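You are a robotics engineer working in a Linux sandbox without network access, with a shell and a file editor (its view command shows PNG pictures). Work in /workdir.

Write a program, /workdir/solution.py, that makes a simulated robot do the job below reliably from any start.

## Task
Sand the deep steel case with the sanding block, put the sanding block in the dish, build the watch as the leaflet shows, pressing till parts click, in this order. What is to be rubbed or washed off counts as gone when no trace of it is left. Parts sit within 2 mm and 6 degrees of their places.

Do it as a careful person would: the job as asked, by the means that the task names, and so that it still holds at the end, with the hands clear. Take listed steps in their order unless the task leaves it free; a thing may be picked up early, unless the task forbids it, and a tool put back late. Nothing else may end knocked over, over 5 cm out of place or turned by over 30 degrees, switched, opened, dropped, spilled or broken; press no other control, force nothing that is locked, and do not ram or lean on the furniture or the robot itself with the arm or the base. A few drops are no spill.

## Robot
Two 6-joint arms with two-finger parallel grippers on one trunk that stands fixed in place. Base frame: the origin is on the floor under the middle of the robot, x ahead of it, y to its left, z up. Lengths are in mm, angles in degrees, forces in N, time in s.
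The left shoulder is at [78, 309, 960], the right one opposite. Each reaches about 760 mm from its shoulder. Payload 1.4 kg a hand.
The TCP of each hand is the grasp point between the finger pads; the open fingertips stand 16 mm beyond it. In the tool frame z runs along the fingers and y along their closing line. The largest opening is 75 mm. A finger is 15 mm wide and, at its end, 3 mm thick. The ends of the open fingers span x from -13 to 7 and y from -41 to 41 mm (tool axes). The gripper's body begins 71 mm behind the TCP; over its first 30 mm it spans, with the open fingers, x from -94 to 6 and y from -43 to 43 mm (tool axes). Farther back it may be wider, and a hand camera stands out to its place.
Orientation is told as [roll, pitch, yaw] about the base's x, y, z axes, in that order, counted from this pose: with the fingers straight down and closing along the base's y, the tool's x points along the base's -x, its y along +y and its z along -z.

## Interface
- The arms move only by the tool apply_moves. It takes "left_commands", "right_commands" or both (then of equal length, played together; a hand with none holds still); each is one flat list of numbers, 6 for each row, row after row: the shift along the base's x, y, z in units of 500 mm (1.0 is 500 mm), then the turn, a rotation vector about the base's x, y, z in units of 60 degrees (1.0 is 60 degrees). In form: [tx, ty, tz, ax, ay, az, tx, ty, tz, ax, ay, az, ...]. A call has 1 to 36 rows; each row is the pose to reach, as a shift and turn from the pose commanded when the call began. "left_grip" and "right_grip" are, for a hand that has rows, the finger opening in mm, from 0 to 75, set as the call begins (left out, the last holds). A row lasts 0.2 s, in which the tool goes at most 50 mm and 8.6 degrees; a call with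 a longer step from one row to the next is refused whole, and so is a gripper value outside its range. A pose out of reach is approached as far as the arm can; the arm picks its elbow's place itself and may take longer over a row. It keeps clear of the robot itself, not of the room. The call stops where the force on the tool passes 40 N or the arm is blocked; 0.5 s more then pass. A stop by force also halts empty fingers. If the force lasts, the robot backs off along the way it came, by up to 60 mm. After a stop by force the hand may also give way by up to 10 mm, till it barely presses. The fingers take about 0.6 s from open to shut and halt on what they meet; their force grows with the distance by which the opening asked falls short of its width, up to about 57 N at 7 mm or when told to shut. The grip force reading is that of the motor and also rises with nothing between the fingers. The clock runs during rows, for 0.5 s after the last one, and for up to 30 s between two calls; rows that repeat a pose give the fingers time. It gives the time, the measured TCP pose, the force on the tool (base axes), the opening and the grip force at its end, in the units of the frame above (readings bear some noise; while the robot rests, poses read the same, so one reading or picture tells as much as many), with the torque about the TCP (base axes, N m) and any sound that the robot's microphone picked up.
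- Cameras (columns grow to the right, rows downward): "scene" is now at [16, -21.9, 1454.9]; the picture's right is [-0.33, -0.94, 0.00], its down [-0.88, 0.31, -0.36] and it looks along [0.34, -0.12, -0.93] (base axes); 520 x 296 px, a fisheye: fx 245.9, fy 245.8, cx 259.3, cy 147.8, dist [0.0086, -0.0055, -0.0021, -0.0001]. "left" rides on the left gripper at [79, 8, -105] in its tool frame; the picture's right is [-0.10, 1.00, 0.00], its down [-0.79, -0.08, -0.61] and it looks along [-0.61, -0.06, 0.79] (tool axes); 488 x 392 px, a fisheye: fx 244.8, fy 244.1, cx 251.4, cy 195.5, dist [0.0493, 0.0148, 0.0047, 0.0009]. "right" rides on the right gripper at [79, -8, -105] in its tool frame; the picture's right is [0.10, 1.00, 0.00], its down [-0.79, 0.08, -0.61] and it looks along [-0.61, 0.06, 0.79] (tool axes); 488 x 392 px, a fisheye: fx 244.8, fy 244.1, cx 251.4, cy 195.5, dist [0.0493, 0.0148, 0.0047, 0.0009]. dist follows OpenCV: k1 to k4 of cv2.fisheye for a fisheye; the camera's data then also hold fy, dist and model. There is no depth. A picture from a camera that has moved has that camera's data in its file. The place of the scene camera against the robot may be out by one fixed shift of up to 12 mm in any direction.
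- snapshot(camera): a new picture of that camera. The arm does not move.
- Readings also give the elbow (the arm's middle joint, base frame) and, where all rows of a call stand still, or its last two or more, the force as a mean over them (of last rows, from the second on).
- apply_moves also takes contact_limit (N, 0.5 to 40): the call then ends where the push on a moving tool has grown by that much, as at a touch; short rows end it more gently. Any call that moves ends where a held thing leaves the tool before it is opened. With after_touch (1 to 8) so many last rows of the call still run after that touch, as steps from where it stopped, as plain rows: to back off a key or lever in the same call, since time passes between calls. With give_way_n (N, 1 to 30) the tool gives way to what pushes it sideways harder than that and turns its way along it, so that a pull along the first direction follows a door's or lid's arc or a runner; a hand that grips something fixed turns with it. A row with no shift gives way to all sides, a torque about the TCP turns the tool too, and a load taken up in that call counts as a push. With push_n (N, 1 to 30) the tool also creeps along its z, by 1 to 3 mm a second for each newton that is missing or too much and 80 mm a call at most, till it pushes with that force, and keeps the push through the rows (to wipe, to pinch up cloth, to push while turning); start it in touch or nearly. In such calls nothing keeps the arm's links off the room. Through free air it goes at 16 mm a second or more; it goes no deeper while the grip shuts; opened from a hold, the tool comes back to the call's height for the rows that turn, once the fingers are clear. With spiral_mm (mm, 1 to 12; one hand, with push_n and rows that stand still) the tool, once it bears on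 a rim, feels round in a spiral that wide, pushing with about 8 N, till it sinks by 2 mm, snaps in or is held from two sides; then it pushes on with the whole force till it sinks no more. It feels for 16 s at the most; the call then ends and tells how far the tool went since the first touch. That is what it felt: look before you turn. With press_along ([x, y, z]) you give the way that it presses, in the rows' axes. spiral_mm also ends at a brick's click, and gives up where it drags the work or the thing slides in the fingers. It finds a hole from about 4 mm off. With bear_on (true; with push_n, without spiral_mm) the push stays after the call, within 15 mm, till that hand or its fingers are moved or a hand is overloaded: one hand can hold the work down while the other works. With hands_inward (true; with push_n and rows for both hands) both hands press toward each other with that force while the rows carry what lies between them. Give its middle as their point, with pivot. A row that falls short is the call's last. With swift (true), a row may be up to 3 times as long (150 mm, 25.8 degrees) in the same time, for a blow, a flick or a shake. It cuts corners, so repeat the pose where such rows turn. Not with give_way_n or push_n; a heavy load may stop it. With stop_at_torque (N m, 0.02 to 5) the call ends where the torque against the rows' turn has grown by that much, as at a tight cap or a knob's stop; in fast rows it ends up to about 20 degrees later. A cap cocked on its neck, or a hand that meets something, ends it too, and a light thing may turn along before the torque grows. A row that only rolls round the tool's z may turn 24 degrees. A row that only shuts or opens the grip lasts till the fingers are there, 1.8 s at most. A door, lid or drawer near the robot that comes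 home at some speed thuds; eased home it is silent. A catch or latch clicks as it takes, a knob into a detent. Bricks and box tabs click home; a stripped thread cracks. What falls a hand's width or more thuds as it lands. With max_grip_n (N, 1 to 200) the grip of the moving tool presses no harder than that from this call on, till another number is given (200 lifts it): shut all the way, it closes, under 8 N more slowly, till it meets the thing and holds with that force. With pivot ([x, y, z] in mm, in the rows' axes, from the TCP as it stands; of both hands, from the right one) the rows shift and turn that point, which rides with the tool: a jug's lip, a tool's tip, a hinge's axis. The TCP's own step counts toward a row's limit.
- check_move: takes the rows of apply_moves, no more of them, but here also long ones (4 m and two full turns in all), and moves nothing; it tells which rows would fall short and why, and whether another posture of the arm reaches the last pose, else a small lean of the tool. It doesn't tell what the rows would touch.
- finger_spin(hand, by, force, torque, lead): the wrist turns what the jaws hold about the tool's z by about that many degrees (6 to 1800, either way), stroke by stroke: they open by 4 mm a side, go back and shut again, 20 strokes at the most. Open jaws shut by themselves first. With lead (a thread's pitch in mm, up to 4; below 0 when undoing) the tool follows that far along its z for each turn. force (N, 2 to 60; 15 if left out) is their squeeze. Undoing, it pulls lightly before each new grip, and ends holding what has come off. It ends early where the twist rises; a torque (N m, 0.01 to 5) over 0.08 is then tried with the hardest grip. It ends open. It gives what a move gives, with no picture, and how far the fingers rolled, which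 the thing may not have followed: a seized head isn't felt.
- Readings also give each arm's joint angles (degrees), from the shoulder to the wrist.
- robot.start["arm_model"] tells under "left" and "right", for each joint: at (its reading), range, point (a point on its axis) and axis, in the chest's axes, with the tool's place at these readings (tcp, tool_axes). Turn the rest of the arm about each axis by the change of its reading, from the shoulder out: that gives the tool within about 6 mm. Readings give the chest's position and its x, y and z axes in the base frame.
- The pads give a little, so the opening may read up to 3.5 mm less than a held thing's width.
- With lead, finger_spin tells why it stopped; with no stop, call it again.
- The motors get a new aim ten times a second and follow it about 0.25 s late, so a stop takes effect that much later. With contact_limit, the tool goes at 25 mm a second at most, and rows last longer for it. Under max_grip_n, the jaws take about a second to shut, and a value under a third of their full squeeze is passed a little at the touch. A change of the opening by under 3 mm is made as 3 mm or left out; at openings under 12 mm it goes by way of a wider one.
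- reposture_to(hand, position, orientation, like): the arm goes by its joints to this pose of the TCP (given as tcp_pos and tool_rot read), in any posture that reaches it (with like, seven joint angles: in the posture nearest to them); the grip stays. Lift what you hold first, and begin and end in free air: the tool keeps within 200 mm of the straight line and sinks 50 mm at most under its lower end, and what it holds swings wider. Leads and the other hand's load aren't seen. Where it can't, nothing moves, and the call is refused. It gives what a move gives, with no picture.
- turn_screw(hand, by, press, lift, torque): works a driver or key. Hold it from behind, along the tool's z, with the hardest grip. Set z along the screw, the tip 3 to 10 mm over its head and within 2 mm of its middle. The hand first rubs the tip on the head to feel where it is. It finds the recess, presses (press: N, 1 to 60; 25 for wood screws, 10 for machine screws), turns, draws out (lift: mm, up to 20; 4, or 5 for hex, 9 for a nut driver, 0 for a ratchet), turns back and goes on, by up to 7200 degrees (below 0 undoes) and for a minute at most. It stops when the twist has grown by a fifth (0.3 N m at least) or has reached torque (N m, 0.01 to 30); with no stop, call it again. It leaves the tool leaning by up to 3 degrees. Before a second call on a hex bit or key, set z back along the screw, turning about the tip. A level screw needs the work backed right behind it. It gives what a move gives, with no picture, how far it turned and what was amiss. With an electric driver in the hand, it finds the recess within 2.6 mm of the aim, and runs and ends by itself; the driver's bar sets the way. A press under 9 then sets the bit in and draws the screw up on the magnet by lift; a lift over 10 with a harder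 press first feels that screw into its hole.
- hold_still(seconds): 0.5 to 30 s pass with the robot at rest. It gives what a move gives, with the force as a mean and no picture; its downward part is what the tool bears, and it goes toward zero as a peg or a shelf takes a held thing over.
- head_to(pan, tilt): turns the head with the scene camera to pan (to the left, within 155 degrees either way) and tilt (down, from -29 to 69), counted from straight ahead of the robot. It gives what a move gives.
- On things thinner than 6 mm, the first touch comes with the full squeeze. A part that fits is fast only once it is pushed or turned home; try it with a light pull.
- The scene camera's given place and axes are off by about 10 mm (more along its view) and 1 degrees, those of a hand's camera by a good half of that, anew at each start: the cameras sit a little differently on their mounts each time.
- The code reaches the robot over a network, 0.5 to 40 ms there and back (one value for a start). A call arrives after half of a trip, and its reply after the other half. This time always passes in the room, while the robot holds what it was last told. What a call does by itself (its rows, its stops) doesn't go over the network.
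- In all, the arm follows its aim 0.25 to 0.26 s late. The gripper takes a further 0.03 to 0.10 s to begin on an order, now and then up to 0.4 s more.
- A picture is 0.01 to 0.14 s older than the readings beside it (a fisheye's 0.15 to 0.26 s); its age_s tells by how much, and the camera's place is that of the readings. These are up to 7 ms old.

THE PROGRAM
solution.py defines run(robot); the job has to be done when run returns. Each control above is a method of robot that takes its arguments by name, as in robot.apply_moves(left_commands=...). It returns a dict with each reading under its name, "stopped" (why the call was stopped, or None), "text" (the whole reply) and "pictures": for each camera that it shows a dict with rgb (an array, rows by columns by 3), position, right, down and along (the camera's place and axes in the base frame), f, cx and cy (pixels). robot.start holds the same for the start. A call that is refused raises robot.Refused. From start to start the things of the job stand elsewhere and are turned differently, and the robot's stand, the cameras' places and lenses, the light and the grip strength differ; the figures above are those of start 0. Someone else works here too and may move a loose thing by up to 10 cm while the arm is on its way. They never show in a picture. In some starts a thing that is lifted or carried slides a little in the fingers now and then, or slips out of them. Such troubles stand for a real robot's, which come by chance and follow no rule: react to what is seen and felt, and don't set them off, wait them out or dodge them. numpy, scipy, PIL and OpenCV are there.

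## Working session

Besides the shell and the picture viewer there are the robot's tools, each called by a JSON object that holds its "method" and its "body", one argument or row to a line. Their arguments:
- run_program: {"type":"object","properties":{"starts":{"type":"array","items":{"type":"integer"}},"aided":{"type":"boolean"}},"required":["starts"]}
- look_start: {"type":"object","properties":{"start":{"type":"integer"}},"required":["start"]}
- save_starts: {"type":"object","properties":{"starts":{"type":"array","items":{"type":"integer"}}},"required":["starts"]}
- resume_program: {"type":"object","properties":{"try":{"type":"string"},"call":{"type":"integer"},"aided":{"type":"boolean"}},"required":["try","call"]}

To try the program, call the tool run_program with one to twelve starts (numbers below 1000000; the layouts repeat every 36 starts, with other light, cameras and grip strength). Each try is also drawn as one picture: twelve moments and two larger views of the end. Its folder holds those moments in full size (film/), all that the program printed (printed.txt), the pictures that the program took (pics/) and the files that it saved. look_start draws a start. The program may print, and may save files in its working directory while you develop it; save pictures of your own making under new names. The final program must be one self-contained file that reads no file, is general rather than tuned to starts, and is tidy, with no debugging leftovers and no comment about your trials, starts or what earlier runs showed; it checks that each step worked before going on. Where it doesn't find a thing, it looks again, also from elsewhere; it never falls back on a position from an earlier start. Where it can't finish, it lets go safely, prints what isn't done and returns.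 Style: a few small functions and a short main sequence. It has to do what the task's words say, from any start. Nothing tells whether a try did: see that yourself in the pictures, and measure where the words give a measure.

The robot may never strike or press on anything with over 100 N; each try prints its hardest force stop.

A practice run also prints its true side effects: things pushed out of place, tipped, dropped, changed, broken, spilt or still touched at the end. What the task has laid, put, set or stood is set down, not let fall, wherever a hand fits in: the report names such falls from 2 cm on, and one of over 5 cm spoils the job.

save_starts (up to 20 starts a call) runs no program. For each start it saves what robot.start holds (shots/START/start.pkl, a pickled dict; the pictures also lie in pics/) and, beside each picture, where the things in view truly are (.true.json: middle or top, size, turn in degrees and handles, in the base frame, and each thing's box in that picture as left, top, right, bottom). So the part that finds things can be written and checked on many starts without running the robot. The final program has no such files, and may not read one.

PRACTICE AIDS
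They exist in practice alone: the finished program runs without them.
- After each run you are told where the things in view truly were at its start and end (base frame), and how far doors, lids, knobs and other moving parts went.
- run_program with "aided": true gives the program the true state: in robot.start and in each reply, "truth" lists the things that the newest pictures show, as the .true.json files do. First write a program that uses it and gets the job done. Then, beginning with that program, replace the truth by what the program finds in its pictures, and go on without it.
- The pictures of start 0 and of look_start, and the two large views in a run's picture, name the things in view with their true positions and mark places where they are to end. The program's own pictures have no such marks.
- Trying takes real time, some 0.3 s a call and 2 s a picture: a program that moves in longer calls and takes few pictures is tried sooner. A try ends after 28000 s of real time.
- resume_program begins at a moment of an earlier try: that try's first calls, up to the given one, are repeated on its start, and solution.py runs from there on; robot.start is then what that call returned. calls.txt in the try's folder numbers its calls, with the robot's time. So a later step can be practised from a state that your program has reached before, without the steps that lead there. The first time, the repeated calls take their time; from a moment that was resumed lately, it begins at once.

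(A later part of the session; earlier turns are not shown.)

```bash
cd /workdir && cat src/40_arm.py src/25_things.py
```

```text
# ------------------------------------------------------------------ the arms

JOINTS = [0, 1, 3, 4, 5, 6]  # the third reading is no joint on these arms
STIFFNESS = np.array([80, 80, 80, 10, 10, 10.0])  # N m a radian
SAG = np.array([0, -.18, .12, -.39, 0, 0])  # degrees that a joint gives for each mm that a degree lifts the tool
DRIFT = np.diag([.1, .1, .1, .2, .2, .2, .3, .3, .3]) ** 2  # how much an arm's errors may change from look to look
TIP = (0, 0, 17)  # between the fingertips
TIP_CORNERS = (6.5, 0, 17), (-5.5, 0, 17)
CRUISE = TABLE + 46  # nothing but the leaflets stands this high


def fingertips(yaw, lean):
    """The tool's pose with its fingertips' lowest corner at the origin; lean points them away from the camera."""
    corner, inset = np.interp(lean, [-8, 8], [-5.5, 6.5]), np.interp(lean, [-25, -8, 8, 30], [-1, -3, 3, 1.5])
    tool = frame(turn([0, -lean, 0]) @ FINGERS_DOWN) @ at(-corner, 0, -17)
    return at(yaw=yaw) @ at(-inset) @ tool


def finger_outline(width):
    """The fingers' outline as the hand camera sees it, in the tool's frame."""
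    rows, sight = [], np.array([-.5, 0, .86])
    lines = (((6.5, 2.62, 16), (6.5, 7.39, -10.86), (0, 1, 0), 12), ((6.5, .3, 16), (6.5, 2.3, 16), (0, 0, 1), 4),
             ((6.5, 7.39, -10.86), (6.65, 15.12, -30), (0, 1, 0), 20), ((6.5, 0, 16), (-5.57, 0, 16), (0, -1, 0), 5),
             ((-5.57, 0, 16), (-30, .68, -12), (0, -1, 0), 20))
    for side in ([1, 1, 1], [1, -1, 1]):
        for start, end, out, count in lines:
            start, end = (np.add(point, [0, width / 2, 0]) * side for point in (start, end))
            rows += [[*(start + share * (end - start)), *(end - start) / norm(end - start), *sight, *-sight,
                      *np.multiply(out, side), *DARK] for share in (np.arange(count) + .5) / count]
    return Thing("fingers", [], [np.array(rows)])


def hand_hulls(width):
    """Corners of the convex pieces of the hand: two for each finger, the body and the camera."""
    tip = [(x, y, 16) for x in (6.5, -5.6) for y in (0, 2.6)]
    middle = [(x, y, -11) for x in (6.5, -30) for y in (0, 7.4)]
    root = [(7, 0, -56), (7, 27, -56), (-60, 0, -40), (-60, 20, -50)]
    fingers = [np.add(piece, [0, width / 2, 0]) * [1, side, 1]
               for side in (1, -1) for piece in (tip + middle, middle + root)]
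    body = [(x, y, z) for x in (-94, -45, 8) for y in np.linspace(-1, 1, 3) * max(45, width / 2 + 28) for z in (-60, -100)]
    camera = [(x, y, z) for x in (65, 95) for y in (-28, 28) for z in (-94, -122)]
    return [*fingers, np.array(body, float), np.array(camera, float)]


class Chain:
    """An arm's kinematics; each method takes any number of poses at once."""

    def __init__(self, model, chest):
        self.home, self.limits = np.array(model["at"])[JOINTS], np.array(model["range"])[JOINTS]
        self.axes = np.array(model["axis"])[JOINTS]
        self.axes /= norm(self.axes, axis=1)[:, None]
        self.points = np.array(model["point"])[JOINTS] + chest
        left, _, right = np.linalg.svd(np.array(model["tool_axes"]).T)
        self.tool = frame(left @ right, np.add(model["tcp"], chest))

    def forward(self, angles):
        """The tool's pose and how it changes with each joint (mm and degrees a degree)."""
        pose = np.broadcast_to(np.eye(4), (*angles.shape[:-1], 4, 4))
        axes, points = [], []
        for k, (axis, point) in enumerate(zip(self.axes, self.points)):
            axes.append(pose[..., :3, :3] @ axis)
            points.append(pose[..., :3, :3] @ point + pose[..., :3, 3])
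            cross = np.zeros((4, 4))
            cross[:3, :3], cross[:3, 3] = np.cross(np.eye(3), axis), np.cross(point, axis)
            angle = np.radians(angles[..., k] - self.home[k])[..., None, None]
            pose = pose @ (np.eye(4) + np.sin(angle) * cross + (1 - np.cos(angle)) * cross @ cross)
        pose = pose @ self.tool
        rates = [np.concatenate([np.radians(np.cross(axis, pose[..., :3, 3] - point)), axis], -1)
                 for axis, point in zip(axes, points)]
        return pose, np.stack(rates, -1)

    def bearing(self, pose):
        return np.degrees(np.arctan2(pose[..., 1, 3] - self.points[0, 1], pose[..., 0, 3] - self.points[0, 0]))

    def solve(self, pose):
        """Joint angles for a pose; far beyond the limits where it is out of reach."""
        swing = self.bearing(pose) - self.bearing(self.tool)
        angles = np.broadcast_to([0, 50, 60, 60, 90, 0.0], (*pose.shape[:-2], 6)).copy()
        angles[..., 0] = wrap(self.home[0] + swing * self.axes[0, 2])
        angles[..., 5] = wrap(self.home[5] + (yaw_of(pose) - yaw_of(self.tool) - swing) * self.axes[5, 2])
        for _ in range(14):
            now, rates = self.forward(angles)
            miss = np.concatenate([pose[..., :3, 3] - now[..., :3, 3], turn_of(pose @ inv(now))], -1)
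            step = np.linalg.solve(rates + 1e-9 * np.eye(6), miss[..., None])[..., 0]
            angles += step * 20 / np.maximum(abs(step).max(-1, keepdims=True), 20)
        return np.where(abs(miss).max(-1, keepdims=True) < .05, angles, 999)

    def room(self, angles):
        """Degrees to the nearest limit, or mm to where the arm is stretched out if that is less."""
        bend = angles[..., 2] - 12
        return np.minimum(np.minimum(angles - self.limits[:, 0], self.limits[:, 1] - angles).min(-1), bend * abs(bend) / 50)


class Arm:
    """One arm. Its joints are read with offsets and its place with a shift; looks at known things tell both."""

    def __init__(self, robot, side):
        self.robot, self.side = robot, side
        self.chain = Chain(robot.start["arm_model"][side], np.array(robot.start["chest position"]))
        self.errors = np.array([0, -2.1, 1.2, .8, 0, 0, 6, 0, -3])
        self.doubt = np.diag([1.5, .7, .7, 2.5, 2.5, 3, 20, 20, 10]) ** 2
        self.balance, self.tied, self.clicks = 1.0, False, 0
        self.lags = []  # by how much the tool trailed its aim when it came down here
        self.shunned = []  # tool poses at which something went wrong
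        self.load = self.held = None  # the thing in the fingers, and its pose in the tool's frame
        self.note(robot.start)
        self.aim = self.read
        self.mount = self.find_mount(robot.start["pictures"][side])

    def find_mount(self, picture):
        """Where the camera truly sits on the hand, from the outline of the fingers."""
        given = inv(self.read) @ camera_pose(picture)
        view, fingers = View(picture, given), finger_outline(self.width)
        return inv(best_of(view.fit(fingers, at(*shift), (4, 4, 4, .5, .5, .5), (16, 12, 8, 5, 3, 2))
                           for shift in (np.zeros(3), *6 * np.eye(3), *-6 * np.eye(3))).pose) @ given

    def note(self, reply):
        self.readings = place, rot, angles = [list(map(float, reply[f"{self.side}_{name}"]))
                                              for name in ("tcp_pos", "tool_rot", "joint angles")]
        self.read = frame(Rotation.from_euler("xyz", rot, degrees=True).as_matrix() @ FINGERS_DOWN, place)
        self.angles = self.chain.solve(self.read)
        if self.angles[0] == 999:
            self.angles = np.array(angles)[JOINTS]
        self.width = reply[self.side + "_grip_width"]
        self.clicks += sum(line.count("snap") for line in reply["text"].splitlines() if line.startswith("heard"))

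    def sag(self, angles):
        return SAG * self.chain.forward(angles)[1][..., 2, :]

    def truly(self, angles, errors):
        """Where the tool truly is at these readings of the joints."""
        pose = self.chain.forward(angles + errors[..., :6] + self.sag(angles))[0]
        pose[..., :3, 3] += errors[..., 6:]
        return pose

    def joints(self, pose):
        """What the joints read when the tool truly is at this pose."""
        angles = self.chain.solve(at(*-self.errors[6:]) @ pose) - self.errors[:6]
        return angles - self.sag(angles - self.sag(angles))

    @property
    def pose(self):
        return self.truly(self.angles, self.errors)

    def look(self):
        self.note(self.robot.hold_still(seconds=.6))  # a picture is older than the readings
        picture = self.robot.snapshot(camera=self.side)["pictures"][self.side]
        view = View(picture, self.pose @ self.mount, self.balance, self.angles)
        for hull in hand_hulls(self.width)[:-1]:
            view.hide(carry(self.pose, hull))
        return view

    def anchor(self, view, seen, known):
        """Learns from the fit of a fixed thing that is seen elsewhere than it is known to be."""
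        trials = self.errors + 1e-2 * np.vstack([np.zeros(9), np.eye(9)])
        gaps = inv(known) @ self.truly(view.angles, trials) @ self.mount @ inv(view.pose) @ seen.pose
        misses = np.c_[gaps[:, :3, 3], turn_of(gaps)]
        rates, noise = (misses[1:] - misses[0]).T * 1e2, inv(seen.certainty)
        noise *= 4 + 150 * np.trace(noise[3:, 3:])
        self.doubt += DRIFT
        gain = self.doubt @ rates.T @ inv(rates @ self.doubt @ rates.T + noise)
        self.errors = self.errors - gain @ misses[0]
        self.doubt -= gain @ rates @ self.doubt
        view.pose = self.truly(view.angles, self.errors) @ self.mount

    def play(self, aims, step=45, opening=None, **options):
        """Commands these poses (as the motors read them) at up to step mm a row; tells whether all were run."""
        if opening is not None:
            options[self.side + "_grip"] = float(np.clip(opening, 0, 75))
        path, swing = [], 24 if options.get("swift") else 8
        for start, end in zip([self.aim, *aims], aims):
            count = int(max(norm(end[:3, 3] - start[:3, 3]) / step, norm(turn_of(end @ inv(start))) / swing)) + 1
            path += [between(start, end, (k + 1) / count) for k in range(count)]
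        for first in range(0, len(path), 36):
            rows = path[first:first + 36]
            options[self.side + "_commands"] = [
                float(number) for aim in rows
                for number in (*(aim[:3, 3] - self.aim[:3, 3]) / 500, *turn_of(aim @ inv(self.aim)) / 60)]
            try:
                reply = self.robot.apply_moves(**options)
            except self.robot.Refused as refusal:
                raise Trouble(f"a move was refused: {refusal}") from None
            self.note(reply)
            stopped = reply["stopped"] or "out of reach" in reply["text"]
            self.aim = self.read if stopped else rows[-1]
            if self.load and self.width < self.load.width - 6:
                lost, self.load = self.load, None
                lost.pose = levelled(self.pose @ self.held, TABLE)
                raise Trouble(f"the {lost.name} slipped out")
            if stopped:
                return False
        return True

    def insist(self, went_well, pose, what_else):
        if not went_well:
            self.shunned.append(pose)
            raise Trouble(f"the {self.side} arm {what_else}")

    def rise(self, by, step=12, aside=0.0):
        return self.play([at(*by * UP + aside) @ self.aim] * 2, step)

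    def grip(self, opening, sink=0.0, **options):
        """Moving fingers shake the arm loose, so it is told to stay where it is, or to sink by so much."""
        aim = at(z=-sink) @ self.read
        if sink:
            self.play([aim] * 2, 3)
        self.play([aim] * 4, opening=opening, **options)

    def regain(self):
        """Makes the pose that is read the commanded one, which gets out of step at stops and near the limits."""
        place, rot, angles = self.readings
        if self.chain.room(self.angles) > 3:
            with suppress(self.robot.Refused):
                self.robot.reposture_to(hand=self.side, position=place, orientation=rot, like=angles)
                self.aim = self.read

    def lowest(self, poses):
        """The height of the lowest point of the fingertips and the load, at these tool poses."""
        points = [TIP, *(carry(self.held, self.load.corners) if self.load else ())]
        return (poses[..., 2, :3] @ np.transpose(points)).min(-1) + poses[..., 2, 3]

    def travel(self, pose, opening=None):
        """Rises over the things on the table and swings by the joints to a pose, or to over it."""
        for _ in range(3):
            if self.lowest(self.pose) < CRUISE - 5:
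                self.rise(CRUISE - self.lowest(self.pose))
        self.regain()
        goal = self.joints(at(z=max(CRUISE - self.lowest(pose), 0)) @ pose)
        self.insist(self.chain.room(goal) > -8, pose, "can't reach")
        self.doubt += DRIFT * norm(goal - self.angles) / 20
        rows = int(1.6 * norm((goal - self.angles) / [3, 3, 3, 5, 5, 5])) + 2
        shares = np.sin(np.arange(rows + 1) / rows * np.pi / 2) ** 2
        path = self.chain.forward(self.angles + shares[:, None] * (goal - self.angles))[0]
        path[:, 2, 3] += np.interp(shares, [0, 1], self.lowest(path[[0, -1]])) - self.lowest(path)
        self.insist(self.play([*path[1:], path[-1]], opening=opening), pose, "was stopped on its way")
        self.lags = []
        self.regain()

    def park(self):
        pose = at(260, 420 * np.sign(self.chain.points[0, 1]), TABLE + 180) @ fingertips(0, 0)
        if apart(self.pose, pose) > 40:
            self.travel(pose)

    def arrive(self, pose, aside=0.0):
        """Comes down on a pose with all joints moving, and makes up for the lag that they show on the way.

        It backs off by aside before it rises, and comes down from there.
        """
        angles = self.joints(pose)
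        self.insist(self.chain.room(angles) > -8, pose, "can't reach")
        starts = self.joints(np.array([frame(turn([*tilt, 0]) @ pose[:3, :3], pose[:3, 3] + 21 * UP + aside)
                                       for tilt in disc(4.4, sides=12)]))
        best = np.argmax(np.minimum(abs(starts - angles).min(1), self.chain.room(starts) + 3))
        self.insist(self.chain.room(starts[best]) > -8, pose, "can't reach")
        start, end = self.chain.forward(np.array([starts[best], angles]))[0]
        self.insist(self.play([at(*0 * UP + aside) @ self.aim, start, start], 8), pose, "was stopped")
        for share in (.35, .65):
            self.play([between(start, end, share)] * 2, 4)
            self.lags.append([*(self.aim - self.read)[:3, 3], *turn_of(self.aim @ inv(self.read))])
        lag = np.mean(self.lags[-6:], 0)
        self.play([frame(turn(lag[3:]) @ end[:3, :3], end[:3, 3] + lag[:3])] * 2, 3)

    def straining(self, angles, force, point, most=np.inf):
        """The aim at which the soft joints, held at these angles, put just this force on a point of the tool.

        The force is scaled down where that aim would lie over most mm away.
        """
        pose, rates = self.chain.forward(angles + self.errors[:6] + self.sag(angles))
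        wrench = np.r_[np.degrees(force), np.cross(pose[:3, :3] @ point, force)]
        give = np.degrees(wrench @ rates / 1000 / STIFFNESS)
        return self.chain.forward(angles + give * min(1, most / norm(rates[:3] @ give)))[0]


CASE_FOOT = 21.7  # how high the holder bears the case
FLOOR, RIM = 2.8, 11.3  # heights in the case
DISH_FLOOR = 4
HALF_TURN, FULL_TURN = range(0, 180, 6), range(0, 360, 6)


def side_grips(height, places, ways=((0, 0),)):
    """Grips across a long thing; each way is a shift along the closing line and a roll."""
    return [at(x, y, height) @ frame(turn([roll, 0, 0])) @ at(yaw=yaw) for x in places for y, roll in ways for yaw in (0, 180)]


def mirrored(half):
    return np.array([(x, -y) for x, y in half] + [(x, y) for x, y in half[::-1] if y], float)


def make_holder():
    """The holder has the case's middle as its origin; x points to the crown and y to twelve o'clock."""
    return Thing("holder", [
        Prism(rect(-31.7, 31.7, -144.9, 105.1), .6, 5.4, PLATE, LIGHT, PLATE, gap=4),
        Prism(rect(-24.9, 24.9, -22.9, 22.9), 6.8, 21.3, YELLOW, LIGHT, YELLOW),
        Prism(rect(-5.4, 5.4, -138.1, 98.2), 6.8, 21.6, YELLOW, LIGHT, YELLOW, gap=3.5),
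        *(Prism(disc(2.6, x, y, 8), 21.4, 28.5) for x in (-17.5, 17.5) for y in (-16.5, 16.5))],
        looks=[("yellow", rect(-2, 2, -130, -35)), ("yellow", rect(-2, 2, 35, 90))], around=[rect(-45, 18, -150, 110)],
        height=19, yaws=range(-45, 46, 3))


def make_shelf():
    """The robot's own plate, on which its arms stand."""
    shelf = Thing("shelf", [Prism(rect(-100, 160, -420, 420), 0, 130)])
    shelf.pose = at(z=TABLE)
    return shelf


def make_case():
    ring = disc(1, sides=12)
    wall = [Prism(np.array([18.4 * a, 20.8 * a, 20.8 * b, 18.4 * b]), 0, RIM) for a, b in zip(ring, np.roll(ring, -1, 0))]
    lugs = [rect(*sorted((10.9 * x, 13.6 * x)), *sorted((17 * y, 29.6 * y))) for x in (1, -1) for y in (1, -1)]
    marks = [prism_edges(lug, .5, 5.4, *colours, gap=1) for lug in lugs for colours in ((LUG, None, LUG), [EITHER] * 3)]
    return Thing("case", [Prism(disc(19, sides=12), 0, FLOOR), *wall, Prism(rect(21, 26.5, -2.5, 2.5), 2, 7),
                          *(Prism(lug, 1, 5.4) for lug in lugs)],
                 [prism_edges(disc(21.4), 2.4, 9.3, None, None, STEEL), *marks], span=(1.5, 1.5, 11))


def make_trays():
    board = Thing("parts board", [Prism(rect(-67.6, 67.6, -60, 60), 0, 7.6, WOOD, LIGHT, gap=3),
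                                  *(Prism(disc(14, x, y, 16), 7.6, 17) for x in (-35, 35) for y in (-28, 28))],
                  looks=[("wood", rect(-62, 62, -54, 54))], around=[rect(-76, 76, -69, 69)], height=7, yaws=HALF_TURN)
    rest = Thing("strap rest", [Prism(rect(-59.7, 59.7, -44.7, 44.7), 0, 8.5, WOOD, LIGHT, gap=3),
                                *(Prism(rect(x - 3, x + 3, -38, 38), 8.5, 17) for x in (-34, 0, 34))],
                 looks=[("wood", rect(-54, 54, -39, 39))], around=[rect(-68, 68, -54, 54)], height=8, yaws=HALF_TURN)
    walls = [rect(-45, 45, y, y + 4) for y in (-40, 36)] + [rect(x, x + 4, -40, 40) for x in (-45, 41)]
    dish = Thing("dish", [Prism(rounded(44, 39, 17), 0, DISH_FLOOR), *(Prism(wall, DISH_FLOOR, 14) for wall in walls)],
                 [prism_edges(rounded(44.8, 39.4, 17), 0, 15.4, CHINA)],
                 [("white", rounded(39, 34, 14))], [rounded(56, 51, 24)], 13, HALF_TURN)
    return board, rest, dish


def make_block():
    ends = [moved(flat_edges(rect(-20.7, -.4, -11.7, 11.7), 21.1, WOOD), at(yaw=yaw) @ frame(turn([0, 90, 0])))
            for yaw in (0, 180)]
    return Part("sanding block", [Prism(rect(-21.05, 21.05, -12.2, 12.2), 0, 21.9, PLATE)],
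                [flat_edges(rect(-17.2, 17.2, -6.7, 6.7), 22.1, YELLOW, 1.5), *ends],
                [("yellow", rect(-14, 14, -4, 4)), ("dark", rect(-20, 20, -11, 11))], [rect(-23, 23, -13, 13)],
                22, HALF_TURN, width=24.5, grips=side_grips(7.5, [0]), force=200)


def make_round_parts():
    def part(name, solids, marks, looks, height, width, grip, seat, drop):
        return Part(name, solids, marks, *looks, height=height, levels=(0, 17), span=(7, 7, 0), width=width,
                    grips=[at(z=grip, yaw=yaw) for yaw in range(0, 360, 15)], seat=at(z=seat), drop=drop)

    hands = [line_edges(polar(3, angle), polar(length, angle), 6.8, LIGHT, 1) for length, angle in ((14, 30), (9.5, 145))]
    numerals = [line_edges(middle - (0, 1.9), middle + (0, 1.9), 6.35, LIGHT, 1.2)
                for middle in (polar(12.8, 90 - 30 * hour) for hour in (1, 3, 4, 5, 6, 7, 8, 9))]
    face = [("blue", disc(16, sides=16))], [disc(23.5, sides=16)]
    return (part("movement ring", [Prism(disc(18.7), 0, 4.1, WHITE, WHITE)],
                 [flat_edges(disc(14.35)[::-1], 4.1, WHITE)], [], 4, 36.5, .2, FLOOR, 10),
            part("dial", [Prism(disc(18.05), 5.2, 6.35, BLUE, BLUE), Prism(disc(13, sides=16), 0, 5.2)],
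                 hands + numerals, face, 6, 36, 2, FLOOR, 8.2),
            part("glass", [Prism(disc(20.28), 1.4, 3.7, VEIL, None, VEIL)], [], [], 3, 39, .3, RIM, 3.5),
            part("bezel", [Prism(disc(22.7), 0, 6.3, EITHER)],
                 [flat_edges(disc(18.75)[::-1], 6.8, GOLD)], [], 6, 45.5, 1.5, RIM - .5, 5))


def make_straps():
    """A strap has the end that goes between the lugs as its origin, and x along it."""
    def strap(name, half, seam, marks, width, grips, side):
        length = half[-1][0]
        stitches = [line_edges((6, 8.8 * y), (seam[0], seam[1] * y), 3.8, LIGHT) for y in (1, -1)]
        looks = [("leather", rect(x - 12, x + 12, -4, 4)) for x in (length / 2, 16, length - 18)]
        around = [rect(-7, length + 7, -16, 16), rect(-12, -6, -6, 6), rect(length + 6, length + 12, -6, 6)]
        return Part(name, [Prism(mirrored(half), 0, 3.8, LEATHER, None, LEATHER, gap=2)], stitches + marks, looks, around,
                    3, FULL_TURN, (0, 17), (12, 6, 6), width=width, grips=grips, force=9, sink=6,
                    seat=at(0, 24.4 * side, 0, 90 * side), drop=5.5, aside=7)

    buckle = [line_edges(start, end, 3.2, EITHER) for start, end in
              (((72, 11), (84, 11)), ((72, -11), (84, -11)), ((73, 0), (83, 0)), ((84.2, -11), (84.2, 11)))]
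    tail = [(0, 10.75), (100.4, 10.25), (106.7, 7.9), (111.4, 5.1), (114, 0)]
    centred, shifted = [(0, 0), (0, 6), (0, -6)], [(2.3, 0), (-2.3, 0)]  # the buckle's end is too wide for a shift
    return (strap("buckle strap", [(0, 10.8), (72.2, 10.1)], (56, 8.3), buckle, 21.5,
                  side_grips(1.5, range(6, 72, 8), centred) + side_grips(1.5, range(6, 50, 8), shifted), 1),
            strap("tail strap", tail, (100, 8.15), [], 20, side_grips(1.5, range(10, 100, 12), [(0, 0), *shifted]), -1))
```

```bash
cd /workdir && cat src/60_plan.py src/20_shapes.py && cat tools/ed.py && cat dev/harness.py
```

```text
# ------------------------------------------------------------------ planning

LEANS = (-15, -6, 2, 8, 14, 20, 25, 30, 35, 39)
RELAY = 9  # what it costs to set a thing down and take it anew
SHELF_EDGE, SHELF_TOP = 172, 860  # by its own readings, the robot keeps its hands before or over its shelf


def hand_points(width):
    """Points on the hand that meet the things on the table first, and some in its camera's sight."""
    hulls = hand_hulls(width)
    corners = [finger[:4] + share * (finger[4:] - finger[:4]) for finger in (hulls[0], hulls[2])
               for share in (0, .1, .2, .35, .55, .8)]
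    middles = [(points[:2] + points[2:]) / 2 for points in corners]
    sight, rail = [(75, 0, -80), (70, 0, -60), (62, 0, -40)], [(0, 53, -65), (0, -53, -65)]
    return np.vstack([*corners, *middles, *hulls[1:], sight, rail])


def pose_costs(arm, poses, width, heights):
    """What speaks against each of these tool poses; infinite where it is out of reach or meets something."""
    def hand_at(tools):
        return np.einsum("nij,pj->npi", tools[:, :3, :3], hand_points(width)) + tools[:, None, :3, 3]

    flat = poses.reshape(-1, 4, 4)
    costs, angles = np.full(len(flat), np.inf), arm.joints(flat)
    room = arm.chain.room(angles)
    wrist = (flat @ [40, 0, -170, 1])[:, :2]
    near = np.flatnonzero((room > 3) & (norm(wrist - arm.chain.points[0, :2] * [1, -1], axis=1) > 230))
    if len(near):
        flat, (known, unknown) = flat[near], heights
        room = np.minimum(room[near], 5 + arm.chain.room(arm.joints(at(z=CRUISE - TABLE) @ flat)))
        points, as_read = hand_at(flat), hand_at(arm.chain.forward(angles[near])[0])
        off_shelf = np.maximum(as_read[..., 0] - SHELF_EDGE, as_read[..., 2] - SHELF_TOP).min(1)
        hit, close, doubtful, tall = (
            (layer[cells(points)] + TABLE - points[..., 2]).max(1).clip(0) for layer in
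            (known, cv2.dilate(known, np.ones((5, 5))), unknown, np.where(unknown > 26, unknown + 10, -99)))
        lean = -np.degrees(np.arcsin(flat[:, 2, 0]))
        cost = ((lean - 8) / 12) ** 2 + 5 * np.clip(1 - room / 18, 0, 1) ** 2 + .5 * (8 - off_shelf).clip(0)
        cost += .2 * close + .3 * hit ** 2 + .1 * doubtful
        for pose in arm.shunned:
            cost += 5 * ((norm((flat - pose)[:, :3, 3], axis=1) < 9) & (norm(turn_of(flat @ inv(pose)), axis=1) < 10))
        costs[near] = np.where((room > 0) & (off_shelf > -6) & (hit < 7) & (tall < 3), cost, np.inf)
    return costs.reshape(poses.shape[:-2])


def cheapest(bench, poses, width, extra=0.0, skip=None, arms=None):
    """The arm and the tool pose that serve best; an arm that is at work is liked better."""
    heights = bench.heights(skip)
    costs = np.array([pose_costs(arm, poses, width, heights) + extra + .7 * (arm is not bench.active)
                      for arm in arms or bench.arms])
    arm, index = np.unravel_index(costs.argmin(), costs.shape)
    if costs.min() == np.inf:
        raise Trouble("no arm gets there")
    return (arms or bench.arms)[arm], index


def free_spots(bench, thing):
    """A few poses for each yaw where the thing has room on the bare table before the holder."""
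    clear = CELL * cv2.distanceTransform(bench.bare & (bench.heights(thing)[0] == 0), cv2.DIST_L2, 5)
    middles = GRID[::10, ::10].reshape(-1, 2)
    middles = middles[(middles[:, 0] < bench.holder.pose[0, 3] - 50) & (abs(middles[:, 1]) < 260)]
    points, spots, arm = thing.edges[:, :2], [], bench.holding(thing)
    stilts = max(-carry(inv(arm.held), TIP)[2], 0) if arm else 0  # the fingers may reach below it
    for yaw in range(0, 360, 30):
        pose = at(0, 0, TABLE + stilts, yaw) @ at(*-thing.corners.mean(0)[:2])
        room = clear[cells(middles[:, None] + points @ pose[:2, :2].T + pose[:2, 3])].min(1)
        order = np.argsort(norm(middles - [340, 0], axis=1) - 6 * np.minimum(room, 25))
        spots += [at(*middles[k]) @ pose for k in order[room[order] > 14][:25:8]]
    return np.array(spots)


def route(bench, thing, places, extra=0.0, then=()):
    """The arm, its hold (the tool's pose on the thing) and the index of the place to go for.

    Where no hold serves both ends, a free spot to change the hold at is given instead of the index.
    A hold that also serves for one place of each set in then is liked better.
    """
    def costs(arm, poses, holds):
        return pose_costs(arm, poses[:, None] @ holds, thing.width + 9, heights)

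    def best(goals, toll):
        choices = [(np.inf, None, None, None)]
        for arm, (holds, first) in starts.items():
            total = first + costs(arm, goals, holds) + np.reshape(toll, (-1, 1))
            goal, hold = np.unravel_index(total.argmin(), total.shape)
            choices.append((total.min(), arm, holds[hold], goal))
        return min(choices, key=lambda choice: choice[0])

    heights = bench.heights(thing)
    every = np.array([grip @ fingertips(0, lean) for grip in thing.grips for lean in LEANS])
    starts = {arm: (inv(arm.held)[None], np.zeros(1)) for arm in bench.arms if arm.load is thing}
    for arm in [] if starts else bench.arms:
        first = costs(arm, thing.pose[None], every)[0] + .7 * (arm is not bench.active)
        first += np.repeat([norm((grip[:2, 3] - thing.centre[:2]) / (25, 3)) ** 2 + tilt_of(grip) / 3
                            for grip in thing.grips], len(LEANS))
        first += .5 * (norm(turn_of(inv(arm.pose) @ thing.pose @ every), axis=1) > 4)
        first += sum(np.minimum(costs(arm, later, every).min(0) / len(then), RELAY) for later in then)
        if first.min() < np.inf:
            keep = np.argsort(first)[:min(90, np.isfinite(first).sum())]
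            starts[arm] = every[keep], first[keep]
    cost, arm, hold, index = best(places, extra)
    spots = free_spots(bench, thing) if cost > RELAY + 3 else []
    if len(spots):
        onward = np.min([(costs(arm, spots, every) + (costs(arm, places, every) + np.reshape(extra, (-1, 1))).min(0)).min(1)
                         for arm in bench.arms], 0)
        relay = best(spots, onward + RELAY)
        if relay[0] < cost:
            return relay[1], relay[2], spots[relay[3]]
    if cost == np.inf:
        raise Trouble(f"no hold on the {thing.name} serves")
    return arm, hold, int(index)

# ------------------------------------------------------------------ shapes

# How the colour changes from outside an edge to inside it
YELLOW, WOOD, BLUE, WHITE = (.5, .5, -1), (.7, 0, -.7), (-.8, 0, .4), (0, .2, .6)
LIGHT, DARK, PLATE, LEATHER = (.33, .33, .33), (-.33, -.33, -.33), (0, 0, -1), (.7, -1, -.1)
STEEL, LUG, CHINA, GOLD, EITHER = (-.5, -.5, 1), (-.3, -.3, 1), (.7, .2, -.3), (.6, .4, -.2), (0, 0, 0)
VEIL = (130, 135, 130)  # not a change, but the colour that the glass draws its background to


def prism_edges(outline, foot, top, rim=None, crease=None, base=None, gap=2.5):
    """Samples of a prism's top outline, of its top edges seen from the front and of its foot.

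    Each row holds a point, its tangent, two normals (the edge shows where just one of them faces
    the camera), the way out and the colour change.
    """
    rows = []
    for start, end in zip(outline, np.roll(outline, -1, 0)):
        along = np.r_[(end - start) / norm(end - start), 0]
        out = np.cross(along, UP)
        count = max(1, round(norm(end - start) / gap))
        for share in (np.arange(count) + .5) / count:
            point = start + share * (end - start)
            kinds = ((top, UP, out, out + UP, rim), (top, UP, -out, out, crease), (foot, out, -UP, out - UP, base))
            rows += [[*point, z, *along, *one, *other, *way, *colour]
                     for z, one, other, way, colour in kinds if colour]
    return np.reshape(rows, (-1, 18))


def flat_edges(outline, z, colour, gap=2.5):
    """Samples of an outline that is drawn on a level face."""
    return prism_edges(outline, z, z, colour, colour, gap=gap)


def line_edges(start, end, z, colour, half_width=.7):
    """Samples of both sides of a thin line on a level face."""
    side = np.subtract(end, start)[::-1] * [1, -1] * half_width / norm(np.subtract(end, start))
    return flat_edges(np.array([start + side, end + side, end - side, start - side]), z, colour, 2)


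def moved(edges, pose):
    return np.c_[carry(pose, edges[:, :3]), edges[:, 3:15] @ np.kron(np.eye(4), pose[:3, :3].T), edges[:, 15:]]


class Prism:
    """A convex solid, given by its outline (counterclockwise) and heights, and the edges it shows."""

    def __init__(self, outline, foot, top, *colours, **options):
        self.edges = prism_edges(outline, foot, top, *colours, **options)
        self.corners = np.array([[*point, z] for point in outline for z in (foot, top)])
        out = (np.roll(outline, -1, 0) - outline) @ [[0, -1], [1, 0]]
        out /= norm(out, axis=1)[:, None]
        self.normals = np.vstack([UP, -UP, np.c_[out, np.zeros(len(out))]])
        self.offsets = np.r_[top, -foot, (out * outline).sum(1)]

    def hides(self, points, eye, grow):
        """Which points have this solid between them and the eye."""
        height = points @ self.normals.T - self.offsets - grow
        rate = (eye - points) @ self.normals.T
        cross = -height / np.where(abs(rate) < 1e-9, 1e-9, rate)
        enter = np.where(rate < 0, cross, 0).max(1, initial=0)
        return enter < np.where(rate >= 0, cross, 1).min(1, initial=1)


def spots(outline, gap=5):
    """Points along an outline."""
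    return prism_edges(outline, 0, 0, EITHER, gap=gap)[:, :2]


class Thing:
    """A rigid thing. Its frame lies in its foot; pose is None until it is found.

    It is searched at these yaws by its looks, which are (material, outline) pairs at the given height,
    and by the outlines around it, which are free of the first of those materials. A guess of its pose
    may be off by span (mm, mm, degrees).
    """

    def __init__(self, name, solids, marks=(), looks=(), around=(), height=0.0, yaws=(0,), levels=(0,), span=(7, 7, 6)):
        self.name, self.solids = name, solids
        self.edges = np.vstack([solid.edges for solid in solids] + list(marks))
        self.corners = np.reshape([corner for solid in solids for corner in solid.corners], (-1, 3))
        self.looks = [(material, spots(outline), True) for material, outline in looks]
        self.looks += [(looks[0][0], spots(outline), False) for outline in around]
        self.height, self.yaws, self.levels, self.span = height, yaws, levels, span
        self.centre = (self.corners.min(0, initial=99) + self.corners.max(0, initial=-99)) / 2
        self.pose = None

    @property
    def middle(self):
        return carry(self.pose, self.centre)

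    def covers(self, points):
        """Which points lie in its bounding box or just over it."""
        return (abs(carry(inv(self.pose), points) - self.centre) < np.ptp(self.corners, axis=0) / 2 + (0, 0, 8)).all(1)


class Part(Thing):
    """A thing to be gripped, with this width and force, at one of its grips (frames for the fingertips).

    The fingers may sink so far below a grip. A part of the watch has a seat on the case. It is let go
    by drop above that, and comes down from so far aside (along its x) as it needs to clear the bezel.
    """

    def __init__(self, *shape, width, grips, force=15, sink=0.0, seat=None, drop=0.0, aside=0.0, **search):
        super().__init__(*shape, **search)
        self.width, self.grips, self.force, self.sink = width, grips, force, sink
        self.seat, self.drop, self.aside = seat, drop, aside
import glob as _g
def _file(f,a):
    if '/' in f: return f
    F=[p for p in sorted(_g.glob('/workdir/src/*.py')) if a in open(p).read()]
    G=[p for p in F if p.split('/')[-1].startswith(f)]
    return (G or F or ['/dev/null'])[0]
def sub(f,a,b,n=1):
    f=_file(f,a); s=open(f).read()
    if s.count(a)<1 or (n and s.count(a)!=n): print('FAILED sub',f,repr(a[:70]),s.count(a)); return
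    open(f,'w').write(s.replace(a,b))
def cut(f,a,b,new):
    """replace from the start of a up to (not including) b"""
    f=_file(f,a); s=open(f).read()
    if s.count(a)!=1 or (b and b not in s[s.index(a)+1:]): print('FAILED cut',f,repr(a[:70]),s.count(a)); return
    i=s.index(a); j=s.index(b,i+1) if b else len(s); open(f,'w').write(s[:i]+new+s[j:])

# ================================================================== DEV HARNESS
import resource, pickle, builtins, functools, time, traceback
np.set_printoptions(linewidth=220, suppress=True, formatter={'float': lambda x: f'{x:g}'})
_out = open('log.txt', 'w'); LOG = []; TRUTH = {}; CLOCK = [0]; DEPTH = [0]; BENCH = []; SPY = []; QUIET = [True]; CALLS = [0]
def r1(x): return np.round(x, 1)
def r2(x): return np.round(x, 2)
def say(*a): builtins.print(f'{CLOCK[0]:6.1f}', ' ' * DEPTH[0], *a, file=_out, flush=True)
def print(*a): say('PRINT', *a); builtins.print(*a)
def P(T):
    h = BENCH[0].holder.pose if BENCH else None; p = T[:3, 3] - (0 if T[2, 3] < 300 else (0, 0, TABLE) if h is None else h[:3, 3])
    return f'({p[0]:.1f} {p[1]:.1f} {p[2]:.1f} y{yaw_of(T):.1f} t{min(tilt_of(T),180-tilt_of(T)):.1f})'
def show(x):
    if isinstance(x, Thing): return x.name
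    if isinstance(x, Arm): return x.side
    if isinstance(x, View): return f'#{getattr(x,"index","?")}'
    if isinstance(x, np.ndarray): return P(x) if x.shape == (4, 4) else str(r2(x)) if x.size < 8 else '.'
    if isinstance(x, (list, tuple)): return '[' + ' '.join(map(show, x)) + ']' if len(x) < 5 else '.'
    if isinstance(x, (float, np.floating)): return f'{x:.2f}'
    return str(x) if isinstance(x, (int, str, bool, np.bool_, type(None))) else '.'
def traced(f, name, quiet=False):
    @functools.wraps(f)
    def g(*a, **k):
        if not quiet: say('>', name, *[show(x) for x in a if show(x) != '.'], f'@{CALLS[0]}')
        DEPTH[0] += 1
        try: r = f(*a, **k)
        except Exception as e: DEPTH[0] -= 1; say('!', name, repr(e)); raise
        DEPTH[0] -= 1
        if quiet: say('=', name, *[show(x) for x in a if show(x) != '.'], '->', show(r))
        elif r is not None: say('<', name, show(r))
        return r
    return g
NAMES = {'holder': 'deep steel case', 'case': 'deep steel case', 'parts board': 'watch parts board', 'dial': 'dial movement', 'glass': 'domed watch glass', 'bezel': 'fluted bezel'}
MID = {'glass': 2.6, 'movement ring': 2.25, 'dial': 3.6, 'bezel': 3.5, 'sanding block': 11, 'dish': 7.2, 'parts board': 9.5, 'strap rest': 8.5}
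def true_text(name, pose=None):
    t = SPY[0].seen.get(NAMES.get(name, name))
    if not t or 'centre' not in t: return ''
    if pose is None or not HOLDER or BENCH[0].holder.pose is None: return f"T[{t['centre'][0]:.0f} {t['centre'][1]:.0f} {t['foot_top_z'][0]-740:.0f}..{t['foot_top_z'][1]-740:.0f} yaw {t.get('yaw')} tilt {t.get('tilt')}]"
    mid = carry(pose, {'tail strap': (56.7, 0, 1.8), 'buckle strap': (42.7, 0, 2), 'case': (2.2, 0, 5.9)}.get(name, (0, 0, MID.get(name, 0))))
    rel = np.array(t['centre']) - HOLDER[0]; err = mid - BENCH[0].holder.pose[:3, 3] - rel
    dy = wrap(yaw_of(pose) - t.get('yaw', 0) - {'dial': 90, 'case': 90, 'buckle strap': 180}.get(name, 0))
    if name not in ('dial', 'tail strap', 'buckle strap'): dy = (dy + 90) % 180 - 90
    ytxt = '' if name in ('glass', 'bezel', 'movement ring') else f' {dy:.1f}d'
    return f"T[{rel[0]:.0f} {rel[1]:.0f} {t['foot_top_z'][0]-740:.0f}..{t['foot_top_z'][1]-740:.0f} y{t.get('yaw'):.0f} t{t.get('tilt'):.0f}] E[{err[0]:.1f} {err[1]:.1f} {err[2]:.1f}{ytxt}]"
HOLDER = []
class Spy:
    def __init__(s, robot): s.robot = robot; s.start = robot.start; s.Refused = robot.Refused; s.truth(robot.start); SPY.append(s)
    def truth(s, d):
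        s.seen = {t['name']: t for t in d.get('truth') or [] if 'centre' in t or 'top' in t}; TRUTH.update(s.seen)
        c = s.seen.get('deep steel case')
        if c and not HOLDER: HOLDER.append(np.array([round((c['centre'][0] - 22) / 50) * 50 + 19.8, round(c['centre'][1] / 50) * 50, 740]))
    def snapshot(s, **k):
        d = s.robot.snapshot(**k); s.truth(d); CALLS[0] += 1; return d
    def reposture_to(s, **k):
        CALLS[0] += 1; t = CLOCK[0]
        try: d = s.robot.reposture_to(**k)
        except s.Refused as e: say('   TEXT regain refused', e); raise
        CLOCK[0] = d['clock']; m = np.subtract(d[k['hand'] + '_tcp_pos'], k['position'])
        if norm(m) > 2.5 or d['clock'] - t > 1.5: say('   regain', r1(m), r1(d['clock'] - t))
        return d
    def hold_still(s, **k):
        d = s.robot.hold_still(**k); CLOCK[0] = d['clock']; CALLS[0] += 1
        if 'heard' in d['text']: say('   TEXT', [l for l in d['text'].split('\n') if 'heard' in l])
        return d
    def apply_moves(s, **k):
        if CLOCK[0] > CLOCK_LIMIT: raise RuntimeError('clock limit')
        d = s.robot.apply_moves(**k); CLOCK[0] = d['clock']; s.last = d; CALLS[0] += 1
        extra = [l for l in d['text'].split('\n') if not l.startswith(('left_', 'right_', 'chest', 'head', 'clock', 'left joints', 'right joints', 'stops so far')) and 'joints allow' not in l]
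        side = 'left' if 'left_commands' in k else 'right'
        if extra: say('   TEXT', extra, d[side + '_wrist_force'], 'width', d[side + '_grip_width'])
        return d
_look = Arm.look
def look(s, *a, **k):
    v = _look(s, *a, **k); v.index = len(LOG); st = [f.name for f in traceback.extract_stack()]
    v.entry = dict(pic=v.picture, side=s.side, read=s.read, errors=s.errors, angles=s.angles, mount=s.mount, width=s.width, balance=s.balance, aim=s.aim,
        truth=dict(s.robot.seen), clock=CLOCK[0], tag='/'.join(n for n in st[-14:] if n in TAGS), load=s.load and s.load.name, held=s.held, fits=[], pose=v.pose,
        things={t.name: t.pose for t in BENCH[0].things})
    LOG.append(v.entry); return v
Arm.look = look
_fit = View.fit
def fit(s, thing, guess, *a, **k):
    r = _fit(s, thing, guess, *a, **k); q, pose, _ = r
    if hasattr(s, 'entry'):
        s.entry['fits'].append((thing.name, guess, pose, q, s.pose)); d = inv(guess) @ pose; s.last_fit = (q, d)
    return r
View.fit = fit
_init = Bench.__init__
def init(s, robot): BENCH.append(s); _init(s, robot)
Bench.__init__ = init
def dtext(d): return f'{r1(d[:3,3])}{r1(turn_of(d))}'
_blook = Bench.look
def blook(s, arm):
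    e0 = arm.pose; h0 = arm.held; v = _blook(s, arm); F = v.entry['fits']; h = [f for f in F if f[0] == 'holder']
    v.entry.update(pose=v.pose, balance=v.balance)
    if arm.load: F = [f for f in F if f[0] == arm.load.name]
    txt = f'look #{v.index} {arm.side} {P(arm.pose @ at(z=16))} holder {max([f[3] for f in h], default=0):.2f} shift {r1(arm.pose[:3,3]-e0[:3,3])}'
    if arm.load: txt += f' | load q {F[-1][3]:.2f} d {dtext(inv(h0) @ arm.held)} at {P(arm.load.pose)} {true_text(arm.load.name, arm.load.pose)}'
    say(txt); return v
Bench.look = blook
_bfit = Bench.fit; SCORES = []
def bfit(s, view, thing, guess, *a):
    r = _bfit(s, view, thing, guess, *a); r[1] is None or SCORES.append((r[0], view.last_fit[0] if hasattr(view, 'last_fit') else 0, r[1], view.index)); return r
Bench.fit = bfit
_detect = Bench.detect
def detect(s, views, thing, anywhere=True):
    del SCORES[:]; old = thing.pose; r = _detect(s, views, thing, anywhere); S = sorted(SCORES, key=lambda f: -f[0])
    if S and not anywhere and not any(n in [f.name for f in traceback.extract_stack()] for n in ('take', 'land', 'lay_on_case')) : pass
    elif S and not anywhere and norm(thing.middle - BENCH[0].active.pose[:3, 3]) > 60: pass
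    elif S:
        nxt = [f[0] for f in S if apart(f[2], S[0][2]) > 10][:1]
        say(f'  detect {thing.name} {"any" if anywhere else ""} {"ok" if r else "NO"} #{S[0][3]} {S[0][0]:.2f} q {S[0][1]:.2f} next {r2(nxt)} {P(S[0][2])}', true_text(thing.name, S[0][2]))
    else: say(f'  detect {thing.name} nothing')
    return r
Bench.detect = detect
_wc = watch_case
def watch_case(b, *a):
    v = _wc(b, *a); say('  case', P(b.case.pose), true_text('case', b.case.pose)); return v
_arrive = Arm.arrive
def arrive(s, pose, *a):
    _arrive(s, pose, *a); say('  arrive', r1((s.pose @ at(z=16))[:3, 3] - (pose @ at(z=16))[:3, 3]), 'F', SPY[0].last[s.side + '_wrist_force'])
Arm.arrive = arrive
_route = route
def route(bench, thing, *a):
    t = time.process_time(); arm, hold, goal = _route(bench, thing, *a)
    say(f'route {thing.name} {arm.side} tool {P(thing.pose @ hold)} lean {-np.degrees(np.arcsin(hold[2,0])):.0f} goal {show(goal)} cpu {time.process_time()-t:.1f}'); return arm, hold, goal
TAGS = 'survey search look_at hover take land let_go set_aside fetch press rust_left rub sand_quarter sand clear_dish put_block_away drop_in click_in pinch sweep spin_dial align fit_dial fit_cover straighten fit_strap finish'.split()
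for _n in TAGS:
    if _n in globals() and _n not in ('look_at', 'hover', 'fetch'): globals()[_n] = traced(globals()[_n], _n)
TAGS += ['settle', 'lay_on_case']
_rl = rust_left
def rust_left(*a):
    m = _rl(*a); b = BENCH[0]; arm = b.holding(b.block); say('RUST', r1(m), 'tip', arm and r1(carry(inv(arm.held), TIP))); return m
_grip = Arm.grip
def grip(s, w, *a, **k):
    p = s.read; _grip(s, w, *a, **k); say('  grip', r1(w), '->', s.width, 'drift', r1((s.read - p)[:3, 3]))
Arm.grip = grip
_play = Arm.play
def play(s, aims, *a, **k):
    r = _play(s, aims, *a, **k)
    L = traceback.sys._getframe(1).f_locals
    if traceback.sys._getframe(1).f_code.co_name == 'press' and a and a[0] != 15:
        say('  stage', L['force'], 'tip', r1(carry(inv(L['seat']) @ s.pose, TIP_CORNERS)[:, 2].min()), 'F', SPY[0].last[s.side + '_wrist_force'])
    if traceback.sys._getframe(1).f_code.co_name == 'rub' and 'side' in L and aims[0] is not L.get('_') and a[0] != 20:
        rel = inv(L['spot']) @ s.pose @ s.held
        say('stroke', r1(rel[:3, 3]), r1(turn_of(rel))[:2], r1(L['across']), r1(L['drags'][L['side']]), 'end', L['side'], SPY[0].last[s.side + '_wrist_force'])
    return r
Arm.play = play
def tr(tag):
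    S = SPY[0].seen; out = []
    for n in ('deep steel case', 'dial movement', 'domed watch glass', 'fluted bezel', 'buckle strap', 'tail strap'):
        t = S.get(n)
        if t and HOLDER and norm((t['centre'] - HOLDER[0])[:2]) < (100 if 'strap' in n else 30):
            c = np.subtract(t['centre'], HOLDER[0]); z = np.subtract(t['foot_top_z'], 740)
            out.append(f"{n.split()[0 if 'strap' in n or 'dial' in n else -1]} {c[0]:.0f},{c[1]:.0f} y{t['yaw']:.0f} t{t['tilt']:.0f} z{z[0]:.0f}..{z[1]:.0f}")
    say('TR', tag, ' | '.join(out))
_press = press
def press(b, part, *a):
    tr('before'); _press(b, part, *a); b.active.look(); tr(f'after clicks {b.clicks}')
STATES = []; STEP = [0]; _persist = persist
def state_of(b):
    return dict(call=CALLS[0], step=STEP[0], clock=CLOCK[0], holder=HOLDER[:], start=b.start0, bare=np.packbits(b.bare), active=b.active and b.active.side,
        loose=[t.name for t in b.parts], things={t.name: {k: v for k, v in vars(t).items() if k in ('pose', 'fitted')} for t in b.things},
        arms=[{k: (v and v.name if k == 'load' else list(v) if isinstance(v, list) else v) for k, v in vars(a).items() if k not in ('robot', 'chain')} for a in b.arms])
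def persist(step, *a, **k):
    if [f.name for f in traceback.extract_stack()].count('persist') > 1 or traceback.extract_stack()[-2].name != 'run': return _persist(step, *a, **k)
    STEP[0] += 1
    if RESUME and STEP[0] < RESUME['step']: return
    if STEP[0] > LAST_STEP: return
    STATES.append(state_of(BENCH[0])); say(f'STEP {STEP[0]} @{CALLS[0]}')
    return _persist(step, *a, **k)
RESUME = None; LAST_STEP = 99; CLOCK_LIMIT = 2600
_init2 = Bench.__init__
def init2(s, robot):
    if not RESUME:
        s.start0 = {k: v for k, v in robot.start.items() if k in ('arm_model', 'chest position')}; return _init2(s, robot)
    R = RESUME; robot.start = {**robot.start, **R['start'], 'pictures': {'left': 0, 'right': 0}}; s.start0 = R['start']
    f, n = Arm.find_mount, Arm.note; Arm.find_mount = lambda a, p: None; Arm.note = lambda a, r: setattr(a, 'read', None)
    _init2(s, robot); Arm.find_mount, Arm.note = f, n
    T = {t.name: t for t in s.things}; HOLDER[:] = R['holder']; CALLS[0] = R['call']; CLOCK[0] = R['clock']
    for n, d in R['things'].items(): vars(T[n]).update(d)
    for a, d in zip(s.arms, R['arms']): vars(a).update({'clicks': 0, 'lags': [], **d}); a.load = a.load and T[a.load]
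    s.parts = [T[n] for n in R['loose']]; s.bare = np.unpackbits(R['bare'])[:s.bare.size].reshape(s.bare.shape); s.active = next((a for a in s.arms if a.side == R['active']), None)
Bench.__init__ = init2
_run = run
def run(robot):
    t = time.process_time()
    try: _run(Spy(robot))
    except Exception: say(traceback.format_exc()); builtins.print('CRASH', traceback.format_exc().splitlines()[-1])
    finally:
        say('END cpu', time.process_time() - t)
        say('MAXRSS MB', resource.getrusage(resource.RUSAGE_SELF).ru_maxrss // 1024)
        pickle.dump(LOG, open('log.pkl', 'wb')); pickle.dump(STATES, open('states.pkl', 'wb'))
```

```bash
cd /workdir && cat ev st lg rs; cat dev/pv.py dev/hv.py; ./ev 056 292 | head -70
```

```text
#!/bin/bash
# ev RUN START... : events
r=$1; shift
for s in "$@"; do echo "== $s"; grep "${P:-TR\|TEXT\|PRINT\|STEP}" $(printf "runs/%03d_start%d/log.txt" $((10#$r)) $s) | sed 's/  */ /g; s/\.0 / /g; s/\.0,/,/g' | cut -c1-${W:-170}; done
#!/bin/bash
# st RUN START... : strokes and rust
r=$1; shift
for s in "$@"; do echo == $s; grep '> sand_q\|RUST\|stroke\|PRINT\|TEXT' $(printf "runs/%03d_start%d/log.txt" $((10#$r)) $s) | sed 's/  */ /g' | python3 -c "
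import sys,re
for l in sys.stdin:
    m=re.search(r'stroke \[(\S+) (\S+) (\S+)\] \[(\S+) (\S+)\] (\S+) (\S+) end (\S+)',l)
    if m: print('%.0f,%.0f(%s)'%(float(m[1]),float(m[2]),m[7]),end=' ') if '${V:-}' else 0
    else: print(l.strip()[:150])
"; done
#!/bin/bash
# lg run start 'pattern' nlines [occurrence] [exclude]
f=$(printf "/workdir/runs/%03d_start%d/log.txt" $((10#$1)) $2)
n=$(grep -n -- "$3" $f | sed -n "${5:-1}p" | cut -d: -f1)
tail -n +$n $f | grep -v -- "${6:-^zzz}" | head -${4:-30} | sed 's/  */ /g; s/\.0 / /g; s/-0 /0 /g' | cut -c1-${W:-200}
#!/bin/bash
# ./rs RUN START STEP [LAST_STEP] : append the saved state to solution.py (after ./mk.sh ... H) and tell the call number
cd /workdir; python3 - "$@" <<'P'
import sys,pickle,zlib,base64
run,start,step=map(int,sys.argv[1:4]); S=[s for s in pickle.load(open(f'runs/{run:03d}_start{start}/states.pkl','rb')) if s['step']==step][0]
open('solution.py','a').write(f"\nimport zlib,base64\nRESUME=pickle.loads(zlib.decompress(base64.b64decode({base64.b64encode(zlib.compress(pickle.dumps(S)))!r})))\nLAST_STEP={sys.argv[4] if len(sys.argv)>4 else 99}\n")
print(f'try {run:03d}_start{start} call',S['call'])
P
# pv.py RUN START thing scale size cols i j k ... : crops round the case (thing '-' = no marks)
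exec(open('/workdir/tools/new.py').read())
run,st,name,scale,size,cols=int(sys.argv[1]),int(sys.argv[2]),sys.argv[3],float(sys.argv[4]),int(sys.argv[5]),int(sys.argv[6]); L=load(run,st); ims=[]
for i in map(int,sys.argv[7:]):
    e=L[i]
    if name in THINGS and any(f[0]==name for f in e['fits']): im=shot(run,st,i,name,scale,size)
    else:
        v=view_of(e); im=draw(v,scale,at=v.pose@inv(e['mount'])@at(z=16) if name=='tip' else e['things']['case']@at(0,float(name[1:] or 0) if name[0]=='-' else 0,8),size=size); cv2.putText(im,f'{st}#{i}',(3,14),0,.5,(0,0,255),1)
    ims.append(im)
sheet(ims,'/workdir/v/a.png',cols,1)
exec(open('/workdir/tools/new.py').read())
# hv.py RUN:START:I ... whole pictures with the holder's last fit
ims=[]
for a in sys.argv[1:]:
    run,st,i=map(int,a.split(':')); e=load(run,st)[i]; f=last_fit(e,'holder'); v=view_of(e,f[4]); T=all_things(); oth=[]
    for n,p in e['things'].items():
        if n==e['load']: p=f[4]@inv(e['mount'])@e['held']
        if p is not None and n not in('holder','shelf'): T[n].pose=p; oth.append(T[n])
    mark(v,T['holder'],f[2],oth); v.marks=[(q,g) for q,g in v.marks]
    im=draw(v,2.5,crop=(0,90,488,392)); cv2.putText(im,f'{a} q{f[3]:.2f} d{r1((inv(f[1])@f[2])[:3,3])}',(3,20),0,.7,(0,0,255),2); ims.append(cv2.resize(im,None,fx=.8,fy=.8,interpolation=cv2.INTER_AREA))
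ims+=[0*ims[0]]*(len(ims)%2); cv2.imwrite('/workdir/v/a.png',np.vstack([np.hstack(ims[k:k+2]) for k in range(0,len(ims),2)]))
== 292
 0 STEP 1 @0
 100.6 STEP 2 @50
 100.6 STEP 3 @50
 100.6 STEP 4 @50
 192.9 STEP 5 @93
 256.6 STEP 6 @137
 342.8 STEP 7 @201
 414.3 TR before case 3,0 y-90 t0 z22..33 | dial 1,0 y-89 t0 z24..31 | glass 1,0 y150 t0 z33..38
 432.2 TEXT ['heard: snap', 'stopped in row 2 (right hand): the arm was blocked (hand on something outside); the commanded pose is now the measured one'] [-6, -2.2, 1.7] 
 434.6 TR after clicks 1 case 3,0 y-90 t0 z22..33 | dial 0,0 y-89 t0 z24..31 | glass 0,0 y150 t0 z32..37
 434.6 STEP 8 @277
 510.6 TR before case 3,0 y-90 t0 z22..33 | dial 1,0 y-89 t0 z24..31 | glass 0,0 y150 t0 z32..37 | bezel 0,0 y-94 t0 z32..39
 527.3 TEXT ['heard: snap', 'stopped in row 2 (right hand): the arm was blocked (hand on something outside); the commanded pose is now the measured one'] [-4.8, -1.6, 1.4
 530 TR after clicks 1 case 2,0 y-90 t0 z22..33 | dial 0,0 y-89 t0 z24..31 | glass 0,0 y150 t0 z32..37 | bezel 0,0 y-94 t0 z31..38
 530 STEP 9 @349
 592 PRINT the fingers missed the buckle strap
 772.6 PRINT the buckle strap is not to be seen
 938.6 PRINT the buckle strap is not to be seen
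1103.3 PRINT the buckle strap is not to be seen
1269.7 PRINT the buckle strap is not to be seen
1434.8 PRINT the buckle strap is not to be seen
1602.1 PRINT the buckle strap is not to be seen
1770.3 PRINT the buckle strap is not to be seen
```

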